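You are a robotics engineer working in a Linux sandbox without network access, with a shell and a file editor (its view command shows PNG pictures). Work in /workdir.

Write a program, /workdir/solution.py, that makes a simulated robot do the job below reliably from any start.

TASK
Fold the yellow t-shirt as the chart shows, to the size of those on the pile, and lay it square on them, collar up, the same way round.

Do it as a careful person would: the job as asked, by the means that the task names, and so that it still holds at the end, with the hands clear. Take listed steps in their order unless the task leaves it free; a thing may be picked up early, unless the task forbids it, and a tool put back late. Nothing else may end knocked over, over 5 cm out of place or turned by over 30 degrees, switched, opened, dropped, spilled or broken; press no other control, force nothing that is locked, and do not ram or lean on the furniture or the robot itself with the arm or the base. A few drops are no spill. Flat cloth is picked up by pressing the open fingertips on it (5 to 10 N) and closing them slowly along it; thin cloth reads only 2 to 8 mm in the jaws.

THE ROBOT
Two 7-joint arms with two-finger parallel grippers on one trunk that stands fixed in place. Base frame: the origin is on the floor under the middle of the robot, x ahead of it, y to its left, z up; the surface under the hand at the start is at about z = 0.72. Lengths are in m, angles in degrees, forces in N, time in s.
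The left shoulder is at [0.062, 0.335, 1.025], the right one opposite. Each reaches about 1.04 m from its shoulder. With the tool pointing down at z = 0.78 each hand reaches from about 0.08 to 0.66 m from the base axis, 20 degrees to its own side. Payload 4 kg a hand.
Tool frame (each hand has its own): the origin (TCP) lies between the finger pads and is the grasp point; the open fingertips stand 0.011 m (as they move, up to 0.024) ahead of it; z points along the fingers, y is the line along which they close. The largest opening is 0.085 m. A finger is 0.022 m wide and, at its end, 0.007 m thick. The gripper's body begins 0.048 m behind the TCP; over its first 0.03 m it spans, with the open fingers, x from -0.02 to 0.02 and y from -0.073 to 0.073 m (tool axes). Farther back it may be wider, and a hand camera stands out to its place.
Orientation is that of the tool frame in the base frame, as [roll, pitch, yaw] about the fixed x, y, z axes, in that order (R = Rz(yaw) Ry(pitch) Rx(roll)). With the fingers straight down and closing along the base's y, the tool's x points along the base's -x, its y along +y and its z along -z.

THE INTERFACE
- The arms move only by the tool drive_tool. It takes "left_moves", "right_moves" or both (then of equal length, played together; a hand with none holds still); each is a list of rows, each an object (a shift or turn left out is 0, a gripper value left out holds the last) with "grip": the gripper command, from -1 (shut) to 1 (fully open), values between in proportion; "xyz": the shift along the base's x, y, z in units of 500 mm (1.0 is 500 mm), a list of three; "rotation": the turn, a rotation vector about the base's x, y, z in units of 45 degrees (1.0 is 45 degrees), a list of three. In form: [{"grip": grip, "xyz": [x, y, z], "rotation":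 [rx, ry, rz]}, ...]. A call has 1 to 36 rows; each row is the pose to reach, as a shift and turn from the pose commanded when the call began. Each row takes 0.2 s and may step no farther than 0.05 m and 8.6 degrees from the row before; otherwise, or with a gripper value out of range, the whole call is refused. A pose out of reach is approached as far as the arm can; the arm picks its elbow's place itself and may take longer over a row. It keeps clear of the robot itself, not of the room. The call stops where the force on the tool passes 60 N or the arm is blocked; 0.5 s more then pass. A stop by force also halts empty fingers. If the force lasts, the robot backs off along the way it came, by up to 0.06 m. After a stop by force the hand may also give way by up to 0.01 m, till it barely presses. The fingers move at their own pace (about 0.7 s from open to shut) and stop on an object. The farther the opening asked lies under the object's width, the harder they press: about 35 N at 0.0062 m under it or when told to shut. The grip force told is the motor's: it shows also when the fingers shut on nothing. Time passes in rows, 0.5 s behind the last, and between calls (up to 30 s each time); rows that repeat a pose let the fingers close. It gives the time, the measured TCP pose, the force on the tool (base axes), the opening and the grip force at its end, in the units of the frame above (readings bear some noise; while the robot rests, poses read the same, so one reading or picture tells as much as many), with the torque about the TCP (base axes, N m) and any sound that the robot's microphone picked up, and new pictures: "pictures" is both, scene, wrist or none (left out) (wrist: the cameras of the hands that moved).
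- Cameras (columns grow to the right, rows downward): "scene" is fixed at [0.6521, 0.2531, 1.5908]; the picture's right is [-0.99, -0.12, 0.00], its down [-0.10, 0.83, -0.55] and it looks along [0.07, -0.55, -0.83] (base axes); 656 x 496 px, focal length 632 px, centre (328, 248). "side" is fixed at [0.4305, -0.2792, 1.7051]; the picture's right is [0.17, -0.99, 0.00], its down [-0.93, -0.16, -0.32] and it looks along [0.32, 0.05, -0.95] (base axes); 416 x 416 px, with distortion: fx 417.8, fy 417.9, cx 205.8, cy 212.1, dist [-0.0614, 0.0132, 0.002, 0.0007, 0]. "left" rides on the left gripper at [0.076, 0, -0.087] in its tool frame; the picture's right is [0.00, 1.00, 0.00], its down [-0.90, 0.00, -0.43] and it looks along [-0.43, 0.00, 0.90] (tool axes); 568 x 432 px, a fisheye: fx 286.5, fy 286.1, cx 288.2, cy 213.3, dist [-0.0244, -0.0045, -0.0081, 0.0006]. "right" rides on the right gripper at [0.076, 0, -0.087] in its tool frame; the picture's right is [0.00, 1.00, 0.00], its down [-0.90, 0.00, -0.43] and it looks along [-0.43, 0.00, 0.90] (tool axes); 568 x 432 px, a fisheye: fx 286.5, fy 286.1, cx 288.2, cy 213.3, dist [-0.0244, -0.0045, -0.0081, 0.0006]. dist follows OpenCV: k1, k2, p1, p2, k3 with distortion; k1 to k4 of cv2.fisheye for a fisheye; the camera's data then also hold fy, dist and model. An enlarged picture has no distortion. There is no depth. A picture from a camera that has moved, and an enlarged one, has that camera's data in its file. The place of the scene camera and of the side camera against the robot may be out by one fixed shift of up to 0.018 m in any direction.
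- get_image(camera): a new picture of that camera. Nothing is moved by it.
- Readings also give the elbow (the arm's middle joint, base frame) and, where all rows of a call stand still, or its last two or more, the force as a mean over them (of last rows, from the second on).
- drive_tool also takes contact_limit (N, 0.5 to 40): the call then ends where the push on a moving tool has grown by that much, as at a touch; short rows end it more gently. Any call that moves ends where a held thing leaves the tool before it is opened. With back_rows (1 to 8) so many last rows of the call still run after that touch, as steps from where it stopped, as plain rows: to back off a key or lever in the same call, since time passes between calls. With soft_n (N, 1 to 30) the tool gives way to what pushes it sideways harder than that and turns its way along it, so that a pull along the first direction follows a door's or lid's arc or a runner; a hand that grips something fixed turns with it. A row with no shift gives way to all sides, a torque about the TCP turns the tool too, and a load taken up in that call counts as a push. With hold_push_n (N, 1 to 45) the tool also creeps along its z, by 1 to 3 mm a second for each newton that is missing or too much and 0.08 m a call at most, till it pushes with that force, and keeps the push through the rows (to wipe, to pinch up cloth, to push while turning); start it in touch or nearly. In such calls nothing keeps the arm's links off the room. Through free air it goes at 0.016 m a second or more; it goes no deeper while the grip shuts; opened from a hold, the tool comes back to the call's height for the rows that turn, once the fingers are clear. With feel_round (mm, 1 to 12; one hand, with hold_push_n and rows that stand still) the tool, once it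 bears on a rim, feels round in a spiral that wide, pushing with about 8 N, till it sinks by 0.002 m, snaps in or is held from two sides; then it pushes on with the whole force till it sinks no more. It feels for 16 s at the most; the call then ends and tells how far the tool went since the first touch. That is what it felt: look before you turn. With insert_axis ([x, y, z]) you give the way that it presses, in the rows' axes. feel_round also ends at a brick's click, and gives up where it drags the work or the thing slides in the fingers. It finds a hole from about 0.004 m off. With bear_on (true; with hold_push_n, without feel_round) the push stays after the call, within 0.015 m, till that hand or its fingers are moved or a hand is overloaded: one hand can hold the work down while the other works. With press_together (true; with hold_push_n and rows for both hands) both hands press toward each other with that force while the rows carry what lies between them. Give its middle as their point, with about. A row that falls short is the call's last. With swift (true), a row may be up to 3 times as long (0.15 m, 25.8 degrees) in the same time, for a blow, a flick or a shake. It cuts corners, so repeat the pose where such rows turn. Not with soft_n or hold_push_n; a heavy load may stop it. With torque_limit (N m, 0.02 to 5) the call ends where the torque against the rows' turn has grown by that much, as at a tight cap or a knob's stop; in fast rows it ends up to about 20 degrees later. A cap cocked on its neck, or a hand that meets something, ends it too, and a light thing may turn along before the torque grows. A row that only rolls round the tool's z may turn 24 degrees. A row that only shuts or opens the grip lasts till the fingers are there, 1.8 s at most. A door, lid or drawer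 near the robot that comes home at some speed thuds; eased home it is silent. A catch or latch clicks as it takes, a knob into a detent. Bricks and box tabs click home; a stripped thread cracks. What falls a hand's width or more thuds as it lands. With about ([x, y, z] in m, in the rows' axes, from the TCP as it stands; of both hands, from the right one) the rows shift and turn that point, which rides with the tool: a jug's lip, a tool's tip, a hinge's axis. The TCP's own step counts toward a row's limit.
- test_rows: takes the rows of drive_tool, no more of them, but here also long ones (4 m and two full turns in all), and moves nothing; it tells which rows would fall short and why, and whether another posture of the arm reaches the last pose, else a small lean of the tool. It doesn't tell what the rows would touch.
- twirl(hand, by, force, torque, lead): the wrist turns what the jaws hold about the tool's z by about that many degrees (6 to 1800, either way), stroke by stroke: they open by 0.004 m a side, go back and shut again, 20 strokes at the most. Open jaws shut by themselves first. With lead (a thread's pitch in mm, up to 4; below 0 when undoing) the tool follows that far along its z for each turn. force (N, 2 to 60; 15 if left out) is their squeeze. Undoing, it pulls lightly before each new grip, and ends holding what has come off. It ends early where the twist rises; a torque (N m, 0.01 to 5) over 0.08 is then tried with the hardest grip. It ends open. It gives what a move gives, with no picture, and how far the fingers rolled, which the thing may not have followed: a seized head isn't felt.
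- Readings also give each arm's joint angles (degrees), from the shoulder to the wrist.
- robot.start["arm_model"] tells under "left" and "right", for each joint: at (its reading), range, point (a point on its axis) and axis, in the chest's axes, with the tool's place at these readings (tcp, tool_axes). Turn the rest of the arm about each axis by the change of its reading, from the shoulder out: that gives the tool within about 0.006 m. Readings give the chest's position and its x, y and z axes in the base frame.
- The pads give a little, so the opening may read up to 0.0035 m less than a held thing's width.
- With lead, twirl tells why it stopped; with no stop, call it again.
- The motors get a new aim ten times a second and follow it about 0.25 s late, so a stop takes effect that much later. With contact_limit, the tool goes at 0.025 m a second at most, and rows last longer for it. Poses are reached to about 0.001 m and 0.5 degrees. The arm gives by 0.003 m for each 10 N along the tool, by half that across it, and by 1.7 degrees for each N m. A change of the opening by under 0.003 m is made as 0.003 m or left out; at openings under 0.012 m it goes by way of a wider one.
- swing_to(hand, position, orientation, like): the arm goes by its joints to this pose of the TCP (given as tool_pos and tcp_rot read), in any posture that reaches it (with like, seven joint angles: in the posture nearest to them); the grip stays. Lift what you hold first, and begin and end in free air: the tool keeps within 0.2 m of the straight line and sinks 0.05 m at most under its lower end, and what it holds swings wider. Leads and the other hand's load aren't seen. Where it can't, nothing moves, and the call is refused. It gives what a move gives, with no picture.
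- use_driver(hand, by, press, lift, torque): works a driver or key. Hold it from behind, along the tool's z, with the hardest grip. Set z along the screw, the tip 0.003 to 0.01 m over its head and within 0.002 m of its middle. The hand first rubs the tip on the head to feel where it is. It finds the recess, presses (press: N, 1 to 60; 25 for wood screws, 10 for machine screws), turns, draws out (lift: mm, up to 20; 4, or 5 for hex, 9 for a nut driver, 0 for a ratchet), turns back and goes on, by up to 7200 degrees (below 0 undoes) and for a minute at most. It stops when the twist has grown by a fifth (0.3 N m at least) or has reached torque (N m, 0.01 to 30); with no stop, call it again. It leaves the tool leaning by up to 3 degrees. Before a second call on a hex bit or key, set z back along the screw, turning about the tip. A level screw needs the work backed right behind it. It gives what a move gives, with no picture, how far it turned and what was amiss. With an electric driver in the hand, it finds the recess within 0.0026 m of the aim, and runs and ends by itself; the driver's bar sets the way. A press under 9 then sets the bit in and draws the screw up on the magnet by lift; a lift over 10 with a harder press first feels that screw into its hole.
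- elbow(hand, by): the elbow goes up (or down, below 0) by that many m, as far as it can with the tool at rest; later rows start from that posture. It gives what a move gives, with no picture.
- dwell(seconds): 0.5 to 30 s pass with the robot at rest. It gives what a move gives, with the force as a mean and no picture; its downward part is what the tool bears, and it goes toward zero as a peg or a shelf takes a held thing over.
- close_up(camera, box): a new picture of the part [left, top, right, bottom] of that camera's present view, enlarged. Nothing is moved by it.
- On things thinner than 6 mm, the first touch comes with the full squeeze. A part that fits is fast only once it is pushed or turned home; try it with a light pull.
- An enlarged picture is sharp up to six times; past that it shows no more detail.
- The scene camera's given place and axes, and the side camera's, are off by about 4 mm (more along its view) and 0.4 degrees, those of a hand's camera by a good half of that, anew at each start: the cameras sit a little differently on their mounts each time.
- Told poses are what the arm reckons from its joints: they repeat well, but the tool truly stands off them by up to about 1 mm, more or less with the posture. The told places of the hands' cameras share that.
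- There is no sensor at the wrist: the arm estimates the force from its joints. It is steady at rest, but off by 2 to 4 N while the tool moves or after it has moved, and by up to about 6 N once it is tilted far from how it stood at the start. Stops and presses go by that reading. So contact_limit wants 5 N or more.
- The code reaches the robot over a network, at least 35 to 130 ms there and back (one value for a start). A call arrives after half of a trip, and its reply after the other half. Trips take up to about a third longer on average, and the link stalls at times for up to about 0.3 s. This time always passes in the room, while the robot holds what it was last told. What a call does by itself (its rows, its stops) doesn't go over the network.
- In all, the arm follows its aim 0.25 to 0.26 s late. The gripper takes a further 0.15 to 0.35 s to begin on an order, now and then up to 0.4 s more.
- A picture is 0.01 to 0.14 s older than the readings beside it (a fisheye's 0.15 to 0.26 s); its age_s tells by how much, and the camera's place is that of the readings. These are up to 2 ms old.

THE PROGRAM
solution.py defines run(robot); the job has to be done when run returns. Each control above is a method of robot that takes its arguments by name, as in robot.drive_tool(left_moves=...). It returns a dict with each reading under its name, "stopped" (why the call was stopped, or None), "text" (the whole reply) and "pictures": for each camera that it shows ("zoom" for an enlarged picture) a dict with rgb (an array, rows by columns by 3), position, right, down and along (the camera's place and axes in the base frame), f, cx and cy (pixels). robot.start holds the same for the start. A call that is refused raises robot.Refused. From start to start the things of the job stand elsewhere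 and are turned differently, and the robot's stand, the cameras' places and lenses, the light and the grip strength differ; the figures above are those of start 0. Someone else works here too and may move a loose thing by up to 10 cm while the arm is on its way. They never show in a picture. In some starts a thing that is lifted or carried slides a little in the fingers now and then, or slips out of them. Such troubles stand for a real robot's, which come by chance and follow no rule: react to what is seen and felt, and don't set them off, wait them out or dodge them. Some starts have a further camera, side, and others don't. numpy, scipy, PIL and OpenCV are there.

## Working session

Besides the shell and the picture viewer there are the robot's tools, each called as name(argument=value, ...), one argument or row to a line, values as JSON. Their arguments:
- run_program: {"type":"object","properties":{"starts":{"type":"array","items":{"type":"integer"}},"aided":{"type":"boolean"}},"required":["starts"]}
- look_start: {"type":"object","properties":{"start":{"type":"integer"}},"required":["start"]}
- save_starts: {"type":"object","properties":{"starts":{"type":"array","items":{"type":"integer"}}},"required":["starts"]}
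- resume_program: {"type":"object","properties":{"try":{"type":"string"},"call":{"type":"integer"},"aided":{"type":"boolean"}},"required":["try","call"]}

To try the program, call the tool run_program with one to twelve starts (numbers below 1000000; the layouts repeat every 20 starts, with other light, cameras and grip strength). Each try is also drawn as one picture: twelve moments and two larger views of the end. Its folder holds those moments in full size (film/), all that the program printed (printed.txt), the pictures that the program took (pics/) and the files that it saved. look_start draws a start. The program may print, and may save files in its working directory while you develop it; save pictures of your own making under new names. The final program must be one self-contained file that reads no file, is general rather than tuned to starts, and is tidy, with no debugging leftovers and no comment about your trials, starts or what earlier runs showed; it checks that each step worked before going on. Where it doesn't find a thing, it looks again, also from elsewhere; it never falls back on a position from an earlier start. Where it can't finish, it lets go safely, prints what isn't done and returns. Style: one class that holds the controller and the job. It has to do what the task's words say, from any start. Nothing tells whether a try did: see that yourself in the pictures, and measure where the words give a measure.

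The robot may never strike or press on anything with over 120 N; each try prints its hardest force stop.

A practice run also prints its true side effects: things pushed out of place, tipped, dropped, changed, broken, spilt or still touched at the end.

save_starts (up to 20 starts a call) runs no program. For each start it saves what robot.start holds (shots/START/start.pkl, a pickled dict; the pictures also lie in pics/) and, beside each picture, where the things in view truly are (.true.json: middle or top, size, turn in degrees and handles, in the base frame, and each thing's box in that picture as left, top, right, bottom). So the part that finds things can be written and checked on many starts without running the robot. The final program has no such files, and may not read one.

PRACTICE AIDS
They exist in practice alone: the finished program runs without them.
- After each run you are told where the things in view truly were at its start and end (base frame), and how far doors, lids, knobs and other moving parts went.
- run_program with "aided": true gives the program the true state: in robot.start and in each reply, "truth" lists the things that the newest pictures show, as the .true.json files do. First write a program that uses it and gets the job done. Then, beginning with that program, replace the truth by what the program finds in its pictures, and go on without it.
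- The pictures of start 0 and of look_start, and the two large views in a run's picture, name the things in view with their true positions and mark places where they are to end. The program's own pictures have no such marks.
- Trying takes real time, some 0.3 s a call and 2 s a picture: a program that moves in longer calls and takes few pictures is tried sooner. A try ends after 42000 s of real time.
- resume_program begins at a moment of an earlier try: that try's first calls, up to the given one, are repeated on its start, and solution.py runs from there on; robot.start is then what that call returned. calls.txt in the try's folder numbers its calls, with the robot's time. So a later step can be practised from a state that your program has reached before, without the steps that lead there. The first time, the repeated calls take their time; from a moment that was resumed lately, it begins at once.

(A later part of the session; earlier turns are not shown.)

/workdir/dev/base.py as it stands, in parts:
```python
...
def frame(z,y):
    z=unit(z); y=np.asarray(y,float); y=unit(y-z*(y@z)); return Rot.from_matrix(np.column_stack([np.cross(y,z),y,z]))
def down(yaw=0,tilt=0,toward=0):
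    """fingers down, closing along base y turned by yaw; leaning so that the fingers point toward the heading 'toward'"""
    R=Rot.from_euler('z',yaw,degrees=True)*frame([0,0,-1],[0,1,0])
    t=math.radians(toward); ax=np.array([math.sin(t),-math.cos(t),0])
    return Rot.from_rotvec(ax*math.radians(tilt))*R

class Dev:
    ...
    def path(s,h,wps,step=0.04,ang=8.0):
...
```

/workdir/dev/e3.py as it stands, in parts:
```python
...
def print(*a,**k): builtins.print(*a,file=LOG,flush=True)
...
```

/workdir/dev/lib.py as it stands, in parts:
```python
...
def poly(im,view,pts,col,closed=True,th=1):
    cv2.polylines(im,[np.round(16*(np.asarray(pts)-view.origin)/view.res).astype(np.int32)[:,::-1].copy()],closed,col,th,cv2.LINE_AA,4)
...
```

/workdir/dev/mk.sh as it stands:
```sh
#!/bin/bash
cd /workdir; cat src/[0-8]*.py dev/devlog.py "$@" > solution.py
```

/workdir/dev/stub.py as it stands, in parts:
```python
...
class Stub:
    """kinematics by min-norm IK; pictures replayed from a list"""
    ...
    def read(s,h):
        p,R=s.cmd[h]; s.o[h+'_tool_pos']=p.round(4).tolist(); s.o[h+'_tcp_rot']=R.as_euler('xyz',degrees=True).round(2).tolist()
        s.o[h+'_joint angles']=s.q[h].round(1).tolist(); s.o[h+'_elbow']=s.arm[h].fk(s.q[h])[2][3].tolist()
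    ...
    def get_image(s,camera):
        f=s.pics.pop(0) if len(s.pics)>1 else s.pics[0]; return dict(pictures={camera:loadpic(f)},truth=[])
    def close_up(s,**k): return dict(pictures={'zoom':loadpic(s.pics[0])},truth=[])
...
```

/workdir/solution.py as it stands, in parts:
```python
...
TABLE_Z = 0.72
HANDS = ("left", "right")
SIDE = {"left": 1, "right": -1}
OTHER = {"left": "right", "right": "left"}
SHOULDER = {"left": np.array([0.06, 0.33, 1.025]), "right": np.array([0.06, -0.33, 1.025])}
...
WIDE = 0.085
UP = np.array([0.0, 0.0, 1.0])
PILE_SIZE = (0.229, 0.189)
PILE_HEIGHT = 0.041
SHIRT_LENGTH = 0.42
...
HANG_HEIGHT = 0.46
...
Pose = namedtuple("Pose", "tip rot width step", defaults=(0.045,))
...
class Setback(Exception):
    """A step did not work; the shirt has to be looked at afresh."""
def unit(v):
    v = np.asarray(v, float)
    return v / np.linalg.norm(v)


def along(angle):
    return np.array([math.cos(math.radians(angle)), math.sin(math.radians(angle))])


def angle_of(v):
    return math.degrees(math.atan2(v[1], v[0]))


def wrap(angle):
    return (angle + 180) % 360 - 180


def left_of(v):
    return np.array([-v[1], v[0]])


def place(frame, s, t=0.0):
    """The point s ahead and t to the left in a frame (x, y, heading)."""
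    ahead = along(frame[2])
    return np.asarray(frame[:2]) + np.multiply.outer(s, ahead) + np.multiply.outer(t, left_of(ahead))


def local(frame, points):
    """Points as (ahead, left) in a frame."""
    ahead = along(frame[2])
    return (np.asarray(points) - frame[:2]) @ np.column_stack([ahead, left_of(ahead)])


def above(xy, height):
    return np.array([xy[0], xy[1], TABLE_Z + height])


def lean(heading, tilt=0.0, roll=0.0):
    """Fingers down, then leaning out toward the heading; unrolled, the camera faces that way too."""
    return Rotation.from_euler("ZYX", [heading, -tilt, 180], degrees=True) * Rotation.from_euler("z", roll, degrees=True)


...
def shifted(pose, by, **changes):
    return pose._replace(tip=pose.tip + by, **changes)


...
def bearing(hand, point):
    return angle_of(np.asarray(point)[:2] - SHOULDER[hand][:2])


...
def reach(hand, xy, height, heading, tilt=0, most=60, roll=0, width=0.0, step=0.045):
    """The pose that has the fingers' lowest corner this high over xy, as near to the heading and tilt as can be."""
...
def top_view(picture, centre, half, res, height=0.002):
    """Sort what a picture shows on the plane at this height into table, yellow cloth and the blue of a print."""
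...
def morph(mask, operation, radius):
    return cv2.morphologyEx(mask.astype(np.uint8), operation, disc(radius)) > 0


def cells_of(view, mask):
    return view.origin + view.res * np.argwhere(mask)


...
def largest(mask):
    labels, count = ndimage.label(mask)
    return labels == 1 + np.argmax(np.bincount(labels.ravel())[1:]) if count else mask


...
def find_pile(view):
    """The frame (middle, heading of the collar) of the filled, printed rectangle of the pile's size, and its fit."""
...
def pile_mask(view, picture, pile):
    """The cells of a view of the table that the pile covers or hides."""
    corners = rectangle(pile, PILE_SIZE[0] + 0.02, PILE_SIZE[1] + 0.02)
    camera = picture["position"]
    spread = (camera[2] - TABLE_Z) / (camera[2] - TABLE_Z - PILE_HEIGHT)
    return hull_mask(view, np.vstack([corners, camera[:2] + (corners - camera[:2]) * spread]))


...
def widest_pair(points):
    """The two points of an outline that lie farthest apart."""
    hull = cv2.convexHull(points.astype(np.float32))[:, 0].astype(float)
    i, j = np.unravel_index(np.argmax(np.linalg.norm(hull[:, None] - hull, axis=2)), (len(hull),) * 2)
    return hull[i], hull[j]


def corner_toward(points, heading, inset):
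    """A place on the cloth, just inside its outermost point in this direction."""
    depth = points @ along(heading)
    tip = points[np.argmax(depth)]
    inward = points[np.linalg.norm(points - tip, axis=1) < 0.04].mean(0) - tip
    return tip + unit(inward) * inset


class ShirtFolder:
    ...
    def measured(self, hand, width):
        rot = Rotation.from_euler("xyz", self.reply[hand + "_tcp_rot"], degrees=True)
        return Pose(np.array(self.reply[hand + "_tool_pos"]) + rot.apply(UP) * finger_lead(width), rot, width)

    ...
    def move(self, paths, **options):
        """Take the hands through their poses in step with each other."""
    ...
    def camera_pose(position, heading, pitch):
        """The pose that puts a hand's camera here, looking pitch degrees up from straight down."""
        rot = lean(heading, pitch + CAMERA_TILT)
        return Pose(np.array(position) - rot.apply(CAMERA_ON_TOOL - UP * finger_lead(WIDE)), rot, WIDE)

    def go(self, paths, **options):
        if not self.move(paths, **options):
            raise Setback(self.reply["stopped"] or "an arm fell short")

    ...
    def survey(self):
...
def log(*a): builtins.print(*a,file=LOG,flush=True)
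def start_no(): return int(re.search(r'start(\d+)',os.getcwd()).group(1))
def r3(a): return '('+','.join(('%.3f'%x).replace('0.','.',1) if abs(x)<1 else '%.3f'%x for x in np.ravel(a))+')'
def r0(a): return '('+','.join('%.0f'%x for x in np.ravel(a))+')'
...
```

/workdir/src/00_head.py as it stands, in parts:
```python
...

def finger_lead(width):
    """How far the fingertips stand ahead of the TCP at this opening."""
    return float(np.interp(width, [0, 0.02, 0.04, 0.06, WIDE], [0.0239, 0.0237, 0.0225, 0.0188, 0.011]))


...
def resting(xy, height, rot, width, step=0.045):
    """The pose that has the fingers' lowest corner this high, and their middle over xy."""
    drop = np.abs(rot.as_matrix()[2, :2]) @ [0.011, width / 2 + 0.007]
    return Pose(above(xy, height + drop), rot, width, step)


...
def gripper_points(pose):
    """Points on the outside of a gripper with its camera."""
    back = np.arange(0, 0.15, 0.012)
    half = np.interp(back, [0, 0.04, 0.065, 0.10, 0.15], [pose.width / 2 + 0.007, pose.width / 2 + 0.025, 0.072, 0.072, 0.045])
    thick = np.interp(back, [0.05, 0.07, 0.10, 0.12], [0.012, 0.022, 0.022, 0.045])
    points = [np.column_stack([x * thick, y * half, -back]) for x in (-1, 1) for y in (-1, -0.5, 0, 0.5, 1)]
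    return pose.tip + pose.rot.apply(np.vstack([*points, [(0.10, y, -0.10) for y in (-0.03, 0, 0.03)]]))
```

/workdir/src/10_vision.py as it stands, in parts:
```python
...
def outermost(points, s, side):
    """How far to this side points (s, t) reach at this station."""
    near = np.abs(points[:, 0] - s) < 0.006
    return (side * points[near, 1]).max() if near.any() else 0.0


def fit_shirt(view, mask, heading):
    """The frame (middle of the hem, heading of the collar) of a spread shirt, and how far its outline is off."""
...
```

```bash
cd /workdir && cat > src/40_spread.py <<'EOF'

    def parked(self, hand, busy):
        """A pose of waiting, well to its own side of the place where the other hand is busy."""
        heading = bearing(hand, busy + SIDE[hand] * 0.45 * left_of(along(self.lane[2])))
        if hand == "right":
            heading = max(heading, min(bearing(hand, self.pile), 5))
        return Pose(above(SHOULDER[hand][:2] + 0.54 * along(heading), 0.32), lean(heading, 10), WIDE)

    def clear_of_table(self, hand):
        pose = self.aim[hand]
        return pose._replace(tip=above(pose.tip, max(0.10, pose.tip[2] - TABLE_Z)), step=0.045)

    def clear_of_pile(self, pose):
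        points = gripper_points(pose)
        over = (np.abs(local(self.pile, points[:, :2])) < np.array(PILE_SIZE) / 2 + 0.012).all(1)
        return not (over & (points[:, 2] < TABLE_Z + PILE_HEIGHT + 0.006)).any()

    def nearest_hand(self, *spots):
        return min(HANDS, key=lambda hand: max(np.linalg.norm(spot[:2] - SHOULDER[hand][:2]) for spot in spots))

    def look_from(self, hand, xy, height, heading, pitch):
        other = OTHER[hand]
        self.go({hand: [self.clear_of_table(hand), self.camera_pose(above(xy, height), heading, pitch)],
                 other: [self.clear_of_table(other), self.parked(other, xy)]})
        return self.picture(hand)

    def see_shirt(self, middle, height=0.54, thick=0.004):
        """The table round this place from above, and which of it the shirt covers."""
        xy = middle - 0.26 * height * along(self.lane[2])
        picture = self.look_from(self.nearest_hand(middle), xy, height, self.lane[2], -3)
        view = top_view(picture, middle, 0.45, 0.002, thick)
        shirt = (view.cloth | view.ink) & ~pile_mask(view, picture, self.pile)
        return view, ndimage.binary_fill_holes(largest(morph(shirt, cv2.MORPH_OPEN, 2)))

    # ---- taking hold of cloth and letting go ----

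    def holds(self, hand):
        return self.reply[hand + "_grip_width"] > 0.0012

    def grip_at(self, hand, spot, heading, tilt, inward, width=0.04):
        """A pose of the open fingers on the cloth that keeps the gripper off the pile."""
        for shift in np.arange(0, 0.09, 0.01):
            for turned in (0, 12, -12, 24, -24, 36, -36):
                try:
                    pose = reach(hand, spot + shift * inward, 0.0005, heading + turned, tilt, 52, width=width)
                except Setback:
                    continue
                if self.clear_of_pile(pose):
                    return pose
        raise Setback(f"the {hand} hand has no room to pinch the cloth")

    def pinch(self, grips, slide=(0, 0), strokes=4):
        """Set the open fingertips on the cloth at these poses and close them along it, their middle sliding so far."""
        paths = {hand: [self.clear_of_table(hand), shifted(pose, UP * 0.09), shifted(pose, UP * 0.045), shifted(pose, UP * 0.03)]
                 for hand, pose in grips.items()}
        for hand in set(HANDS) - set(grips):
            paths[hand] = [self.clear_of_table(hand), self.parked(hand, grips[OTHER[hand]].tip[:2])]
        self.go(paths)
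        rows = {}
        for hand, pose in grips.items():
            self.aim[hand] = self.measured(hand, pose.width)
            height = pose.tip[2] - resting(pose.tip, 0, pose.rot, pose.width).tip[2]
            across = np.cross(pose.rot.apply([0, 1, 0]), UP)[:2] * 0.0015
            rows[hand] = [shifted(pose, UP * 0.01), shifted(pose, UP * 0.003), pose]
            for k in range(1, strokes + 3):
                shut = min(1, k / strokes)
                rows[hand].append(resting(pose.tip[:2] + np.multiply(slide, shut) + across * (k % 2), height,
                                          pose.rot, pose.width * (1 - shut)))
        self.go(rows)
        if not all(self.holds(hand) for hand in grips):
            raise Setback("the fingers shut on nothing")

    @staticmethod
    def letting_go(pose, away):
        """Poses that open the fingers a little and draw them off the cloth in this direction."""
        height = pose.tip[2] - resting(pose.tip, 0, pose.rot, pose.width).tip[2]
        return [resting(pose.tip[:2] + away * back, height + rise, pose.rot, 0.028)
                for back, rise in ((0.002, 0), (0.004, 0), (0.006, 0), (0.022, 0.001), (0.04, 0.004), (0.047, 0.04))]

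    def let_go(self):
        """Lower whatever the hands hold into the lane and open them."""
        for hand in HANDS:
            self.aim[hand] = self.measured(hand, self.aim[hand].width)
        high = [hand for hand in HANDS if self.holds(hand) and self.aim[hand].width == 0 and self.aim[hand].tip[2] > TABLE_Z + 0.08]
        if high:
            hands = [hand for hand in HANDS if self.aim[hand].width == 0]
            self.move({hand: [self.pair(0.3, 0.3, 0.11, 35)[hand], self.pair(0.06, 0.05, 0.11, 25)[hand]] for hand in hands})
        self.move({hand: [shifted(self.aim[hand], UP * rise, width=0.04) for rise in (0.004, 0.008, 0.012, 0.016, 0.05)]
                   for hand in HANDS})

    # ---- spreading the shirt ----

    def pair(self, s, height, half, tilt, roll=0, step=0.045):
        """Poses of both hands side by side in the lane."""
        return {hand: reach(hand, place(self.lane, s, SIDE[hand] * half), height, self.lane[2] - SIDE[hand] * 20,
                            tilt, 100, SIDE[hand] * roll, step=step) for hand in HANDS}

    def go_pairs(self, *pairs, **options):
        return self.go({hand: [pair[hand] for pair in pairs] for hand in HANDS}, **options)

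    def take_corners(self, a, b, toe_in=20):
        """Pinch the cloth at two places, the left one with the left hand."""
        spots = dict(zip(HANDS, sorted((a, b), key=lambda spot: -local(self.lane, spot)[1])))
        heading = self.lane[2] + np.clip(wrap(angle_of(spots["left"] - spots["right"]) - 90 - self.lane[2]), -20, 20)
        self.pinch({hand: self.grip_at(hand, spot, heading - SIDE[hand] * toe_in, 25 if np.linalg.norm(a - b) < 0.18 else 10,
                                       unit(spots[OTHER[hand]] - spot)) for hand, spot in spots.items()})

    def hold_up(self, widest, roll=0):
        """Lift the shirt clear of the table and draw it taut between the hands; gives half their distance."""
        left, right = (self.aim[hand].tip[:2] for hand in HANDS)
        s = local(self.lane, (left + right) / 2)[0]
        half = min(max(0.06, np.linalg.norm(left - right) / 2 - 0.008), widest - 0.01)
        self.go_pairs({hand: shifted(self.aim[hand], UP * 0.06, step=0.03) for hand in HANDS},
                      self.pair((s + 0.25) / 2, 0.25, half, 30, roll / 2), self.pair(0.25, HANG_HEIGHT, half, 45, roll),
                      self.pair(0.25, HANG_HEIGHT + 0.002, half, 45, roll))
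        self.move({hand: [pose] for hand, pose in self.pair(0.25, HANG_HEIGHT, widest, 45, roll).items()}, contact_limit=5)
        if not all(self.holds(hand) for hand in HANDS):
            raise Setback("the cloth slipped from the fingers")
        return np.linalg.norm(self.aim["left"].tip - self.aim["right"].tip) / 2 - 0.008

    def lay_down(self, half, end, roll=0, drop=0.015):
        """Draw the hanging shirt toward the robot onto the table, till the held end is at this place of the lane."""
        for far in np.arange(min(self.lane_length, end + SHIRT_LENGTH + 0.08), 0.2, -0.01):
            try:
                way = [self.pair(far, HANG_HEIGHT, half, 45, roll), self.pair(far - 0.02, HANG_HEIGHT - 0.04, half, 45, roll),
                       self.pair((far + end) / 2, 0.23, half, 35, roll)]
                break
            except Setback:
                continue
        way += [self.pair(end + 0.04, drop + 0.03, half, 30, roll), self.pair(end, drop, half, 30, roll, step=0.02)]
        self.go({hand: [pair[hand] for pair in way] + self.letting_go(way[-1][hand], -along(self.lane[2])) for hand in HANDS})
EOF
cat > src/50_fold.py <<'EOF'

    # ---- folding ----

    def carry_over(self, hand, goal, rise, lie, heading, tilt=0, roll=0):
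        """Take the pinched edge in an arch to the goal, let it go and stroke it down."""
        start = self.aim[hand].tip[:2]
        count = max(7, math.ceil(np.linalg.norm(goal - start) / 0.022))
        way = [reach(hand, start + (goal - start) * (1 - math.cos(a)) / 2, lie * a / math.pi + rise * math.sin(a),
                     heading, tilt, 80 if roll else 50, roll) for a in np.linspace(0, math.pi, count + 1)[1:]]
        self.go({hand: way})
        if not self.holds(hand):
            raise Setback("the cloth slipped from the fingers")
        self.go({hand: self.letting_go(way[-1], unit(goal - start))})

    def fold_edge(self, frame, s, side, edge, crease, hidden=0.0, bite=0.024, s_goal=None):
        """Fold the cloth that reaches out to this edge over a crease that runs along the shirt."""
        inward = -side * left_of(along(frame[2]))
        spot = place(frame, s, side * (edge - bite + 0.02))
        hand = self.nearest_hand(spot)
        self.pinch({hand: self.grip_at(hand, spot, frame[2], 0, inward)}, slide=inward * 0.016)
        flap = edge - bite + hidden - crease
        self.carry_over(hand, place(frame, s if s_goal is None else s_goal, side * (crease - flap + 0.006)), 0.8 * flap, 0.012, frame[2])

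    def take_end(self, hand, frame, s, thick, bite, roll, width):
        """Pinch the end of the cloth that lies at s, one finger on the table before it and one on top."""
        tilt = math.degrees(math.asin(thick / width))
        middle = place(frame, s + bite - width / 2 * math.cos(math.radians(tilt)))
        pose = reach(hand, middle, 0.0, frame[2], tilt, 60, roll, width)
        self.pinch({hand: pose}, slide=place(frame, s + bite - 0.004) - middle, strokes=6)

    def fold_hem(self, frame, hem, top, bite=0.028, thick=0.005):
        hand = self.nearest_hand(place(frame, top))
        roll = -90 * SIDE[hand]
        self.take_end(hand, frame, hem, thick, bite, roll, 0.045)
        crease = top - PILE_SIZE[0]
        flap = crease - hem - bite
        self.carry_over(hand, place(frame, crease + flap - 0.01), 0.8 * flap, 0.022, frame[2], 10, roll)

    def turn_onto_pile(self, frame, end, length, bite=0.035, thick=0.014, beyond=0.0):
        hand = self.nearest_hand(place(frame, end), place(self.pile, 0.1))
        roll = -90 * SIDE[hand]
        self.take_end(hand, frame, end, thick, bite, roll, 0.06)
        hang = length - bite
        top = PILE_HEIGHT + hang + 0.03
        middle = place(frame, end + bite + hang / 2)
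        far, near = PILE_SIZE[0] / 2 + beyond, -length / 2 + bite

        def over_pile(s, height, tilt, step=0.03):
            return reach(hand, place(self.pile, s), PILE_HEIGHT + height, self.pile[2], tilt, 80, -roll, step=step)

        way = [reach(hand, place(frame, end + bite + 0.01), 0.04, frame[2], 10, 80, roll, step=0.02),
               reach(hand, middle, hang * 0.8, frame[2], 10, 80, roll, step=0.03),
               reach(hand, middle, top, frame[2], 10, 80, roll, step=0.03)]
        goal = place(self.pile, far)
        for f in (0.25, 0.5, 0.75):
            way.append(reach(hand, middle + (goal - middle) * f, top, frame[2] + wrap(self.pile[2] - frame[2]) * f, 10, 80,
                             roll * (1 - 2 * f) + 1e-6))
        self.go({hand: way + [over_pile(far, hang + 0.03, 20)], OTHER[hand]: [self.parked(OTHER[hand], goal)]})
        if not self.holds(hand):
            raise Setback("the cloth slipped from the fingers")
        self.hanging()
        way = [over_pile(far, hang + 0.003, 20), over_pile((far + near) / 2, hang * 0.58, 35),
               over_pile(near + 0.03, 0.05, 45), over_pile(near, 0.012, 45, step=0.015)]
        self.go({hand: way + self.letting_go(way[-1], -along(self.pile[2]))})

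    def see_pile(self):
        hand = self.nearest_hand(self.pile)
        heading = bearing(hand, self.pile)
        return self.look_from(hand, self.pile[:2] - 0.09 * along(heading), 0.42, heading, 0)
EOF
cat > dev/e6.py <<'EOF'

# layout: hem toe-in, roll, drop, order, sleeve spot, hem bite, pile overshoot
VAR={19:(40,120,0.015,'sh','mid',0.028,0.0),18:(40,90,0.05,'hs','mid',0.028,0.02),11:(20,0,0.07,'sh','tip',0.035,0.0),12:(40,120,0.05,'hs','tip',0.035,0.02),
     0:(40,90,0.015,'hs','mid',0.022,0.0),1:(20,0,0.04,'sh','mid',0.028,0.02),7:(20,120,0.015,'sh','tip',0.028,-0.015),14:(40,90,0.03,'hs','mid',0.035,0.0)}
def truth(d,tag):
    T=[t for t in d.truth if 'lies_open' in t]
    if T:
        T=T[0]; log('TRUTH',tag,'open',T['lies_open'],'top',T['top_z'],'own',[r3(local(d.lane,p[:2])) for p in T['own_corners']],'neck',r3(local(d.lane,T['neck'][:2])) if 'neck' in T else None)
NOTES=[]
def picture(self,hand):
    o=self.robot.get_image(camera=hand); self.truth=o.get('truth',[]); self.cam=hand; return o['pictures'][hand]
ShirtFolder.picture=picture
def hanging(self):
    self.robot.get_image(camera='scene')
ShirtFolder.hanging=hanging
_pinch=ShirtFolder.pinch
def pinch(self,grips,**k):
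    if NOTES: NOTES[-1]['spots']+=[g.tip[:2] for g in grips.values()]; pickle.dump((self.lane,self.pile,NOTES),open('notes.pkl','wb'))
    return _pinch(self,grips,**k)
ShirtFolder.pinch=pinch
def see(d,tag,middle=None,height=0.54,thick=0.004):
    view,m=d.see_shirt(place(d.lane,0.21) if middle is None else middle,height,thick); truth(d,tag)
    d.robot.close_up(camera=d.cam,box=[149,0,429,280]); NOTES.append(dict(tag=tag,spots=[])); pickle.dump((d.lane,d.pile,NOTES),open('notes.pkl','wb'))
    return view,m
def spread(d,toe,roll,drop):
    L=d.lane; view,m=see(d,'heap',d.shirt_at,0.45,0.01); st='H'; cycles=0
    while cycles<7:
        cycles+=1; pts=cells_of(view,m); P=local(L,pts); ink=cells_of(view,view.ink&morph(m,cv2.MORPH_DILATE,1))
        try:
            if st=='H':
                a,b=widest_pair(pts); h=angle_of(a-b); a,b=corner_toward(pts,h,0.018),corner_toward(pts,h+180,0.018)
                d.take_corners(a,b); d.lay_down(d.hold_up(0.2),0.04); nxt='N'
            elif st in('N','S'):
                if st=='N':
                    q=pts[P[:,0]<P[:,0].min()+0.20]; a=corner_toward(q,L[2]+85,0.012); b=corner_toward(pts,L[2]-130,0.012)
                else:
                    q=pts[P[:,0]>P[:,0].max()-0.20]; a=corner_toward(q,L[2]+70,0.012); b=corner_toward(q,L[2]-70,0.012)
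                d.take_corners(a,b); half=d.hold_up(0.24); log('HALF %.3f'%half); d.lay_down(half,-0.07); nxt='F'
            else:
                q=pts[P[:,0]>P[:,0].max()-0.17]; a,b=[corner_toward(q,L[2]+k*45,0.010) for k in(1,-1)]
                d.take_corners(a,b,toe); half=d.hold_up(0.17,roll); log('HALF %.3f'%half); d.lay_down(half,0.02,roll,drop); nxt='S'
        except Setback as e:
            log('SETBACK',e); d.let_go(); nxt=st
        view,m=see(d,st)
        if m.sum()*view.res**2<0.05: nxt='H'
        if st=='F' and nxt=='S':
            fr,o=fit_shirt(view,m,L[2]); rms=np.sqrt(np.mean(o**2)); log('FIT',r3(local(L,fr[:2])),fr[2]-L[2],'rms %.4f'%rms)
            if rms<0.007 or cycles>=5: return view,m,fr
        st=nxt
    raise Setback('not spread')
def sides(d,view,m,fr,order,where):
    for side in(-1,1):
        for what in order:
            P=local(fr,cells_of(view,m)); 
            for attempt in range(2):
                try:
                    if what=='h':
                        s=P[(side*P[:,1]>0.11),0].min()+0.022; e=outermost(P,s+0.01,side); log('HEMCORNER',side,s,e); d.fold_edge(fr,s,side,e,0.082)
                    else:
                        Q=P[(P[:,0]>0.22)]; e=(side*Q[:,1]).max(); band=Q[side*Q[:,1]>e-0.025]
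                        s=(band[:,0].min()+band[:,0].max())/2 if where=='mid' else band[:,0].max()-0.018; e=outermost(P,s,side); log('SLEEVE',side,s,e)
                        d.fold_edge(fr,s,side,e,0.09,hidden=max(0,min(0.015,0.24-e)))
                    ok=True
                except Setback as x: log('SETBACK',x); d.let_go(); ok=False
                view,m=see(d,'%s%+d'%(what,side),thick=0.007); P=local(fr,cells_of(view,m))
                log('EDGES',[r0([1000*outermost(P,s,k) for s in np.arange(0.03,0.42,0.04)]) for k in(1,-1)])
                if ok: break
    return view,m
def strip_frame(view,m,fr):
    P=local(fr,cells_of(view,m)); S=np.arange(P[:,0].min()+0.03,P[:,0].max()-0.05,0.01); mid=np.array([(outermost(P,s,1)-outermost(P,s,-1))/2 for s in S])
    k,c=np.polyfit(S,mid,1); f=np.append(place(fr,0,c),fr[2]+math.degrees(math.atan(k))); P=local(f,cells_of(view,m))
    return f,P[np.abs(P[:,1])<0.012,0].min(),P[np.abs(P[:,1])<0.06,0].max()
def trial(robot):
    toe,roll,drop,order,where,bite,beyond=VAR[start_no()%20]
    d=ShirtFolder(robot); d.survey(); log('PILE',r3(d.pile),'EDGE',r3(d.edge),'LANE',r3(d.lane),d.lane_length,'SHIRT',r3(d.shirt_at))
    view,m,fr=spread(d,toe,roll,drop)
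    view,m=sides(d,view,m,fr,order,where)
    f,hem,top=strip_frame(view,m,fr); log('STRIP',r3(f),hem,top); d.fold_hem(f,hem,top,bite)
    view,m=see(d,'hem',thick=0.012); f,end,top=strip_frame(view,m,f); log('PACKET',r3(f),end,top)
    p,fit=find_pile(d.see_pile(),d.pile[:2],0.25,0.002); log('PILE',r3(p),fit); d.pile=p
    d.turn_onto_pile(f,end,top-end,beyond=beyond); d.see_pile(); truth(d,'end'); robot.close_up(camera=d.cam,box=[174,40,404,270]); NOTES.append(dict(tag='end',spots=[])); pickle.dump((d.lane,d.pile,NOTES),open('notes.pkl','wb'))
def run(robot):
    try: trial(robot)
    except Exception:
        import traceback; log(traceback.format_exc()); print('EXC')
EOF
dev/mk.sh dev/e6.py; cat > /tmp/t.py <<'EOF'
import sys,glob; sys.path.insert(0,'/workdir/dev')
from stub import *
import stub
def synth(n,g):
    """replace see_shirt by ideal shapes"""
    SF=g['ShirtFolder']; old=SF.see_shirt; place=g['place']; B=g['BODY']; k=[0]
    def see(self,middle,height=0.54,thick=0.004):
        view,m=old(self,middle,height,thick); k[0]+=1; L=self.lane; poly=lambda pts:cv2.fillPoly(np.zeros(m.shape,'u1'),[np.round((place(L,*np.array(pts).T)-view.origin)/view.res).astype('i4')[:,::-1].copy()],1)>0
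        sym=lambda H:np.vstack([H,np.array(H)[::-1]*[1,-1]])
        if k[0]==1: return view,m
        if k[0]==2: return view,poly([(0.02,0.14),(0.12,0.18),(0.36,0.05),(0.27,-0.16),(0.02,-0.13)])
        if k[0]==3: return view,poly(sym([(-0.02,0.155),(0.27,0.155)]))
        if k[0]<=7: return view,poly(sym(np.vstack([B[:3],[(0.25,0.2),(0.33,0.225)],B[3:]])+[0.01,0]))
        if k[0]==8: return view,poly(sym([(0.01,0.085),(0.455,0.09)]))
        return view,poly(sym([(0.23,0.085),(0.455,0.09)]))
    SF.see_shirt=see
    g['find_pile0']=g['find_pile']
    def fp(p,c,half,res): return g['find_pile0'](p,c,half,res) if half>0.5 else (np.append(c,PH[0]),1)
    g['find_pile']=fp; o2=SF.see_pile
    def sp(self): PH[0]=self.pile[2]; return o2(self)
    SF.see_pile=sp
PH=[0]
for n in map(int,sys.argv[1:]):
    D=f'/workdir/runs/010_start{n}' if n in(0,2,11,14,1,12,18,19) else f'/workdir/runs/009_start{n}'
    P=sorted(f for f in glob.glob(D+'/pics/*.png') if '000_' not in f and 'zoom' not in f)
    os.makedirs(f'/tmp/x_start{n}',exist_ok=True); os.chdir(f'/tmp/x_start{n}'); g={}
    exec(compile(open('/workdir/solution.py').read(),'solution.py','exec'),g); synth(n,g); g['VAR'].setdefault(n,g['VAR'][19]); r=Stub(n,P[:4]+[P[4 if '010' in D else 5]]); g['run'](r)
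    print(n,'t %.0f emin %.2f gap %.3f at %.0f'%(r.o['clock'],r.emin,r.gap,r.gap_at),r.notes[:2],len(r.notes),[l[:100] for l in open('log.txt') if 'Setback' in l or 'SETB' in l or 'Error' in l][:3])
EOF
python3 /tmp/t.py 19 18 11 12 0 1 14 2 3 13 15 16
```

```text
19 t 159 emin -0.32 gap 0.027 at 152 ['short left t=131 [  5.  88. -18.   2.  20.  72. -93.]', 'short left t=132 [  5.  86. -18.   2.  19.  76. -92.]'] 2 []
18 t 157 emin -0.31 gap 0.049 at 151 ['short left t=130 [  1.  88. -22.   2.  23.  66. -91.]', 'short left t=130 [  2.  89. -22.   2.  22.  73. -89.]'] 3 []
11 t 157 emin -0.31 gap 0.023 at 149 ['short left t=130 [  2.  89. -25.   2.  25.  70. -90.]', 'short left t=130 [  3.  88. -24.   2.  24.  77. -89.]'] 3 []
12 t 158 emin -0.32 gap 0.078 at 151 ['short left t=131 [  5.  88.  -1.   2.   4.  61. -96.]', 'short left t=132 [  5.  87.   0.   2.   3.  64. -96.]'] 2 []
0 t 161 emin -0.45 gap -0.042 at 148 ['short left t=132 [  22.   88.   67.    2.  -46.   55. -122.]', 'short left t=133 [  22.   86.   69.    2.  -48.   57. -122.]'] 2 []
1 t 159 emin -0.67 gap -0.055 at 159 ['short right t=129 [  8.  91. -44.   2.  38.  51. -81.]', 'short right t=130 [  8.  89. -44.   2.  38.  53. -81.]'] 5 []
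14 t 161 emin -0.30 gap 0.006 at 34 [] 0 ['SETBACK the right hand has no room to pinch the cloth\n']
2 t 159 emin -0.31 gap 0.120 at 56 ['short left t=132 [  3.  89.  -7.   2.   9.  59. -93.]', 'short left t=132 [  3.  89.  -6.   2.   7.  66. -92.]'] 3 []
3 t 159 emin -0.77 gap 0.122 at 44 ['short right t=131 [   4.   91. -122.    2.   97.   42.  -56.]', 'short right t=132 [   4.   90. -122.    2.   98.   44.  -58.]'] 2 []
EXC
13 t 114 emin -0.65 gap 0.121 at 56 [] 0 ['SETBACK the left hand does not reach [ 0.88 -0.19]\n', 'SETBACK the left hand does not reach [ 0.88 -0.19]\n', 'ValueError: zero-size array to reduction operation minimum which has no identity\n']
15 t 162 emin -0.30 gap 0.045 at 46 ['short left t=132 [  -4.   89. -111.    2.  101.   65.  -68.]', 'short left t=132 [  -1.   85. -113.    2.  102.   66.  -65.]'] 3 []
16 t 162 emin -0.31 gap 0.067 at 46 ['short left t=133 [ -5.  87. -76.   2.  67.  70. -69.]', 'short left t=133 [ -4.  85. -77.   2.  68.  73. -68.]'] 2 []
```

```bash
cd /workdir && python3 - <<'EOF'
p='src/40_spread.py'; s=open(p).read()
a=s.index("        heading = bearing(hand, busy"); b=s.index("        return Pose(above(SHOULDER")
s=s[:a]+'''        aside = max(local(self.edge, busy)[1] + SIDE[hand] * 0.45, local(self.edge, self.pile[:2])[1] - 0.38)
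        aside -= local(self.edge, SHOULDER[hand][:2])[1]
        heading = self.edge[2] + math.degrees(math.asin(np.clip(aside / 0.54, -0.95, 0.95)))
        heading = SIDE[hand] * np.clip(SIDE[hand] * heading, -25, 60)
'''+s[b:]
open(p,'w').write(s)
p='src/50_fold.py'; s=open(p).read()
s=s.replace('''        way = [reach(hand, start + (goal - start) * (1 - math.cos(a)) / 2, lie * a / math.pi + rise * math.sin(a),
                     heading, tilt, 80 if roll else 50, roll) for a in np.linspace(0, math.pi, count + 1)[1:]]
''','''        most = 80 if roll else 50
        first, last = tilt_of(self.aim[hand]), tilt_of(reach(hand, goal + unit(goal - start) * 0.05, lie + 0.05, heading, tilt, most))
        way = [reach(hand, start + (goal - start) * (1 - math.cos(a)) / 2, lie * a / math.pi + rise * math.sin(a), heading,
                     first + (last - first) * a / math.pi, most, roll) for a in np.linspace(0, math.pi, count + 1)[1:]]
''')
s=s.replace("OTHER[hand]: [self.parked(OTHER[hand], goal)]})","OTHER[hand]: [self.parked(OTHER[hand], goal if hand == \"left\" else middle)]})")
open(p,'w').write(s)
p='src/00_head.py'; s=open(p).read()
s=s.replace("def finger_lead(",'''def tilt_of(pose):
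    return math.degrees(math.acos(np.clip(-pose.rot.apply(UP)[2], -1, 1)))


def finger_lead(''',1)
open(p,'w').write(s)
EOF
dev/mk.sh dev/e6.py; python3 /tmp/t.py 19 18 11 12 0 1 14 2 3 13 15 16; grep -B6 -m1 SETB /tmp/x_start13/log.txt | cut -c1-150;  grep -B4 -m1 SETB /tmp/x_start14/log.txt | cut -c1-150
```

```text
19 t 160 emin -0.51 gap 0.116 at 56 [] 0 []
18 t 159 emin -0.46 gap 0.125 at 56 [] 0 []
11 t 158 emin -0.48 gap 0.139 at 16 [] 0 []
12 t 160 emin -0.49 gap 0.118 at 56 [] 0 []
0 t 159 emin -0.45 gap 0.076 at 118 [] 0 []
1 t 162 emin -0.67 gap 0.138 at 17 ['short right t=152 [-175.  -37. -134.   70.  -30.   73.   67.]', 'short right t=153 [-175.  -27. -128.   91.  -31.   57.  111.]'] 3 []
14 t 163 emin -0.31 gap 0.006 at 35 [] 0 ['SETBACK the right hand has no room to pinch the cloth\n']
2 t 160 emin -0.41 gap 0.120 at 56 [] 0 []
3 t 163 emin -0.77 gap 0.121 at 47 [] 0 []
EXC
13 t 122 emin -0.66 gap 0.121 at 61 [] 0 ['SETBACK the left hand does not reach [ 0.9  -0.28]\n', 'SETBACK the left hand does not reach [ 0.9  -0.28]\n', 'ValueError: zero-size array to reduction operation minimum which has no identity\n']
15 t 163 emin -0.32 gap 0.045 at 47 [] 0 []
16 t 163 emin -0.31 gap 0.067 at 46 [] 0 []
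carry_over 6r 0s t=97 R(.608,-.255,.772) F(0,0,0) w28.0 J(-10,53,-32,81,31,55,-18) e-0.39
look_from 10r 0s t=100 R(.616,-.262,1.140) F(0,0,0) w85.0 J(-22,22,-45,70,19,71,-8) e-0.40 L(.590,.431,1.040) F(0,0,0) w85.0 J(23,32,60,76,-32,78,24) 
EDGES ['(156,156,156,156,155,155,207,221,204,147)', '(156,156,156,156,155,155,208,221,205,148)']
SLEEVE 1 0.29965524120075143 0.2187602772913606
pinch 16r 0s t=104 L(.839,.005,.757) F(0,0,0) w40.0 J(46,81,62,38,-45,51,-32) e0.04 R(.597,-.389,1.040) F(0,0,0) w85.0 J(-28,29,-37,74,20,73,-14) e-0.
pinch 9r 0s t=106 L(.842,-.011,.727) F(0,0,0) w4.0 J(45,85,63,32,-44,52,-37) e0.04
SETBACK the left hand does not reach [ 0.9  -0.28]
swing 0s t=6 right True (48,4,-0,97,-0,54,0) (.082,-.314,1.445) 
survey 3r 0s t=7 L(.589,.605,1.097) F(0,0,0) w85.0 J(-28,10,-0,101,-0,23,0) e0.37 R(.452,.120,1.097) F(0,0,0) w85.0 J(48,10,-0,101,-0,23,0) e-0.28
PILE (.697,.067,-31.291) EDGE (.474,.289,-.183) LANE (.530,.515,-20.000) 0.497 SHIRT (.653,.418)
look_from 8r 0s t=9 L(.512,.469,1.050) F(0,0,0) w85.0 J(-42,12,-17,95,-14,58,52) e0.39 R(.549,-.102,1.040) F(0,0,0) w85.0 J(31,24,10,75,-5,71,4) e-0.2
SETBACK the right hand has no room to pinch the cloth
```

```bash
cd /workdir && python3 - <<'EOF'
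p='src/40_spread.py'; s=open(p).read()
s=s.replace("heading + turned, tilt, 52, width=width)","heading + turned, tilt, 58, width=width)")
open(p,'w').write(s)
p='src/50_fold.py'; s=open(p).read()
s=s.replace('''        hand = self.nearest_hand(spot)
        self.pinch({hand: self.grip_at(hand, spot, frame[2], 0, inward)}, slide=inward * 0.016)
        flap = edge - bite + hidden - crease
        self.carry_over(hand, place(frame, s if s_goal is None else s_goal, side * (crease - flap + 0.006)), 0.8 * flap, 0.012, frame[2])
''','''        flap = edge - bite + hidden - crease
        goal = place(frame, s, side * (crease - flap + 0.006))
        hand = self.nearest_hand(spot, goal)
        self.pinch({hand: self.grip_at(hand, spot, frame[2], 0, inward)}, slide=inward * 0.016)
        self.carry_over(hand, goal, 0.8 * flap, 0.012, frame[2])
''').replace(", s_goal=None","")
open(p,'w').write(s)
EOF
dev/mk.sh dev/e6.py; python3 /tmp/t.py 19 0 1 14 13;  grep -E "turn_onto|carry|take_end" /tmp/x_start1/log.txt | tail -4| cut -c1-170
```

```text
19 t 160 emin -0.51 gap 0.116 at 56 [] 0 []
0 t 159 emin -0.45 gap 0.076 at 118 [] 0 []
1 t 162 emin -0.67 gap 0.138 at 17 ['short right t=152 [-175.  -37. -134.   70.  -30.   73.   67.]', 'short right t=153 [-175.  -27. -128.   91.  -31.   57.  111.]'] 3 []
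14 t 164 emin -0.31 gap 0.015 at 48 [] 0 []
13 t 163 emin -0.66 gap 0.121 at 61 [] 0 []
carry_over 17r 0s t=133 R(.967,-.211,.747) F(0,0,0) w4.0 J(-3,79,-32,42,49,23,-109) e-0.36
carry_over 6r 0s t=135 R(1.013,-.202,.797) F(0,0,0) w28.0 J(3,87,-44,10,43,42,-88) e-0.31
turn_onto_pile 32r 0s t=154 R(.517,-.597,.984) F(0,0,0) w4.0 J(-175,-26,-124,95,-34,54,124) e-0.30 L(.540,.577,1.040) F(0,0,0) w85.0 J(6,32,59,76,-31,77,24) e0.31
turn_onto_pile 20r 0s t=159 R(.287,-.477,.814) F(0,0,0) w28.0 J(-167,-30,-112,136,-47,40,153) e-0.27
```

run_program(
  starts=[19,18,11,12,0,1,7,14],
  aided=true,
)

```text
start 19: the program ran to its end; ended at 68 s after 26 calls; force stops 0; side effects: print tee on the floor; picture: runs/011_start19/film.png
truly, at the start (base frame, m): yellow t-shirt middle [0.653, 0.205, 0.746], its own corners (two of the hem, then the upper outer ends) [[0.668, 0.194, 0.721], [0.65, 0.258, 0.721], [0.638, 0.298, 0.725], [0.698, 0.117, 0.721]], the middle of its top edge [0.682, 0.316, 0.721], 24% lying open; folded yellow t-shirt middle [0.621, -0.153, 0.751], turned -87.0 degrees; folded yellow t-shirt middle [0.634, -0.158, 0.73], turned -89.0 degrees
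truly, at the end (base frame, m): yellow t-shirt middle [0.517, 0.246, 0.02], its own corners (two of the hem, then the upper outer ends) [[0.512, 0.153, 0.046], [0.53, 0.362, 0.055], [0.503, 0.389, 0.001], [0.491, 0.037, 0.001]], the middle of its top edge [0.532, 0.268, 0.001], 27% lying open; folded yellow t-shirt middle [0.621, -0.153, 0.751], turned -87.0 degrees; folded yellow t-shirt middle [0.634, -0.158, 0.73], turned -89.0 degrees
EXC

start 18: the program ran to its end; ended at 66 s after 26 calls; force stops 0; side effects: print tee on the floor; picture: runs/011_start18/film.png
truly, at the start (base frame, m): yellow t-shirt middle [0.61, 0.299, 0.746], its own corners (two of the hem, then the upper outer ends) [[0.626, 0.29, 0.721], [0.601, 0.352, 0.721], [0.585, 0.391, 0.725], [0.664, 0.216, 0.721]], the middle of its top edge [0.627, 0.413, 0.721], 24% lying open
truly, at the end (base frame, m): yellow t-shirt middle [0.45, 0.293, 0.015], its own corners (two of the hem, then the upper outer ends) [[0.507, 0.154, 0.001], [0.495, 0.389, 0.002], [0.449, 0.477, 0.001], [0.415, 0.085, 0.001]], the middle of its top edge [0.415, 0.316, 0.005], 39% lying open; folded yellow t-shirt middle [0.736, -0.094, 0.751], turned -76.0 degrees; folded yellow t-shirt middle [0.749, -0.093, 0.73], turned -79.0 degrees
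EXC

start 11: the program ran to its end; ended at 71 s after 26 calls; force stops 0; side effects: print tee on the floor; picture: runs/011_start11/film.png
truly, at the start (base frame, m): yellow t-shirt middle [0.657, 0.228, 0.746], its own corners (two of the hem, then the upper outer ends) [[0.676, 0.224, 0.721], [0.634, 0.276, 0.721], [0.607, 0.309, 0.725], [0.734, 0.165, 0.721]], the middle of its top edge [0.64, 0.342, 0.721], 24% lying open; folded yellow t-shirt middle [0.713, -0.107, 0.751], turned -71.0 degrees
truly, at the end (base frame, m): yellow t-shirt middle [0.543, 0.262, 0.016], its own corners (two of the hem, then the upper outer ends) [[0.642, 0.196, 0.002], [0.559, 0.444, 0.002], [0.471, 0.424, 0.001], [0.566, 0.035, 0.002]], the middle of its top edge [0.535, 0.256, 0.002], 35% lying open; folded yellow t-shirt middle [0.713, -0.107, 0.751], turned -71.0 degrees; folded yellow t-shirt middle [0.726, -0.108, 0.73], turned -74.0 degrees
EXC

start 12: the program ran to its end; ended at 68 s after 26 calls; force stops 0; side effects: print tee on the floor; picture: runs/011_start12/film.png
truly, at the start (base frame, m): yellow t-shirt middle [0.721, 0.219, 0.746], its own corners (two of the hem, then the upper outer ends) [[0.738, 0.212, 0.721], [0.708, 0.271, 0.721], [0.689, 0.309, 0.725], [0.782, 0.142, 0.721]], the middle of its top edge [0.729, 0.334, 0.721], 24% lying open; folded yellow t-shirt middle [0.724, -0.128, 0.751], turned -97.0 degrees
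truly, at the end (base frame, m): yellow t-shirt middle [0.604, 0.296, 0.018], its own corners (two of the hem, then the upper outer ends) [[0.619, 0.122, 0.034], [0.473, 0.349, 0.002], [0.562, 0.513, 0.004], [0.655, 0.104, 0.001]], the middle of its top edge [0.626, 0.331, 0.001], 33% lying open; folded yellow t-shirt middle [0.724, -0.128, 0.751], turned -97.0 degrees; folded yellow t-shirt middle [0.733, -0.144, 0.73], turned -100.0 degrees
EXC

start 0: the program ran to its end; ended at 65 s after 26 calls; force stops 0; side effects: print tee on the floor; picture: runs/011_start0/film.png
truly, at the start (base frame, m): yellow t-shirt middle [0.665, -0.122, 0.746], its own corners (two of the hem, then the upper outer ends) [[0.681, -0.131, 0.721], [0.656, -0.069, 0.721], [0.64, -0.03, 0.725], [0.719, -0.205, 0.721]], the middle of its top edge [0.682, -0.008, 0.721], 24% lying open; folded yellow t-shirt middle [0.693, -0.445, 0.751], turned -105.0 degrees; folded yellow t-shirt middle [0.701, -0.457, 0.73], turned -107.0 degrees
truly, at the end (base frame, m): yellow t-shirt middle [0.434, 0.033, 0.018], its own corners (two of the hem, then the upper outer ends) [[0.418, -0.069, 0.044], [0.354, 0.137, 0.028], [0.49, 0.234, 0.003], [0.48, -0.162, 0.001]], the middle of its top edge [0.444, 0.055, 0.003], 33% lying open; folded yellow t-shirt middle [0.693, -0.445, 0.751], turned -105.0 degrees; folded yellow t-shirt middle [0.701, -0.457, 0.73], turned -107.0 degrees
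EXC

start 1: the program ran to its end; ended at 248 s after 95 calls; force stops 0; side effects: none; picture: runs/011_start1/film.png
truly, at the start (base frame, m): yellow t-shirt middle [0.603, -0.242, 0.746], its own corners (two of the hem, then the upper outer ends) [[0.61, -0.259, 0.721], [0.63, -0.195, 0.721], [0.642, -0.155, 0.725], [0.594, -0.34, 0.721]], the middle of its top edge [0.688, -0.164, 0.721], 24% lying open; folded yellow t-shirt middle [0.4, -0.53, 0.751], turned -118.0 degrees; folded yellow t-shirt middle [0.409, -0.539, 0.73], turned -121.0 degrees
truly, at the end (base frame, m): yellow t-shirt middle [0.356, -0.555, 0.772], its own corners (two of the hem, then the upper outer ends) [[0.356, -0.559, 0.791], [0.342, -0.66, 0.735], [0.435, -0.66, 0.738], [0.493, -0.483, 0.726]], the middle of its top edge [0.412, -0.582, 0.764], 34% lying open; folded yellow t-shirt middle [0.337, -0.543, 0.751], turned -112.0 degrees; folded yellow t-shirt middle [0.375, -0.546, 0.73], turned -120.0 degrees

start 7: the program ran to its end; ended at 68 s after 26 calls; force stops 0; side effects: print tee on the floor; picture: runs/011_start7/film.png
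truly, at the start (base frame, m): yellow t-shirt middle [0.659, 0.033, 0.746], its own corners (two of the hem, then the upper outer ends) [[0.675, 0.024, 0.721], [0.651, 0.086, 0.721], [0.635, 0.125, 0.725], [0.712, -0.05, 0.721]], the middle of its top edge [0.676, 0.147, 0.721], 24% lying open; folded yellow t-shirt middle [0.645, -0.344, 0.751], turned -88.0 degrees; folded yellow t-shirt middle [0.656, -0.351, 0.73], turned -90.0 degrees
truly, at the end (base frame, m): yellow t-shirt middle [0.468, 0.124, 0.016], its own corners (two of the hem, then the upper outer ends) [[0.465, -0.057, 0.021], [0.434, 0.141, 0.056], [0.432, 0.361, 0.001], [0.546, -0.054, 0.001]], the middle of its top edge [0.496, 0.183, 0.002], 35% lying open; folded yellow t-shirt middle [0.645, -0.344, 0.751], turned -88.0 degrees; folded yellow t-shirt middle [0.656, -0.351, 0.73], turned -90.0 degrees
EXC

start 14: the program ran to its end; ended at 136 s after 57 calls; force stops 0; side effects: none; picture: runs/011_start14/film.png
truly, at the start (base frame, m): yellow t-shirt middle [0.652, 0.41, 0.746], its own corners (two of the hem, then the upper outer ends) [[0.67, 0.406, 0.721], [0.628, 0.458, 0.721], [0.6, 0.49, 0.725], [0.728, 0.348, 0.721]], the middle of its top edge [0.633, 0.524, 0.721], 24% lying open; folded yellow t-shirt middle [0.703, 0.064, 0.751], turned -121.0 degrees; folded yellow t-shirt middle [0.706, 0.057, 0.73], turned -124.0 degrees
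truly, at the end (base frame, m): yellow t-shirt middle [0.781, 0.562, 0.742], its own corners (two of the hem, then the upper outer ends) [[0.85, 0.596, 0.724], [0.801, 0.634, 0.722], [0.614, 0.669, 0.737], [0.801, 0.538, 0.737]], the middle of its top edge [0.693, 0.553, 0.722], 28% lying open; folded yellow t-shirt middle [0.703, 0.064, 0.751], turned -121.0 degrees; folded yellow t-shirt middle [0.706, 0.057, 0.73], turned -124.0 degrees
EXC
```

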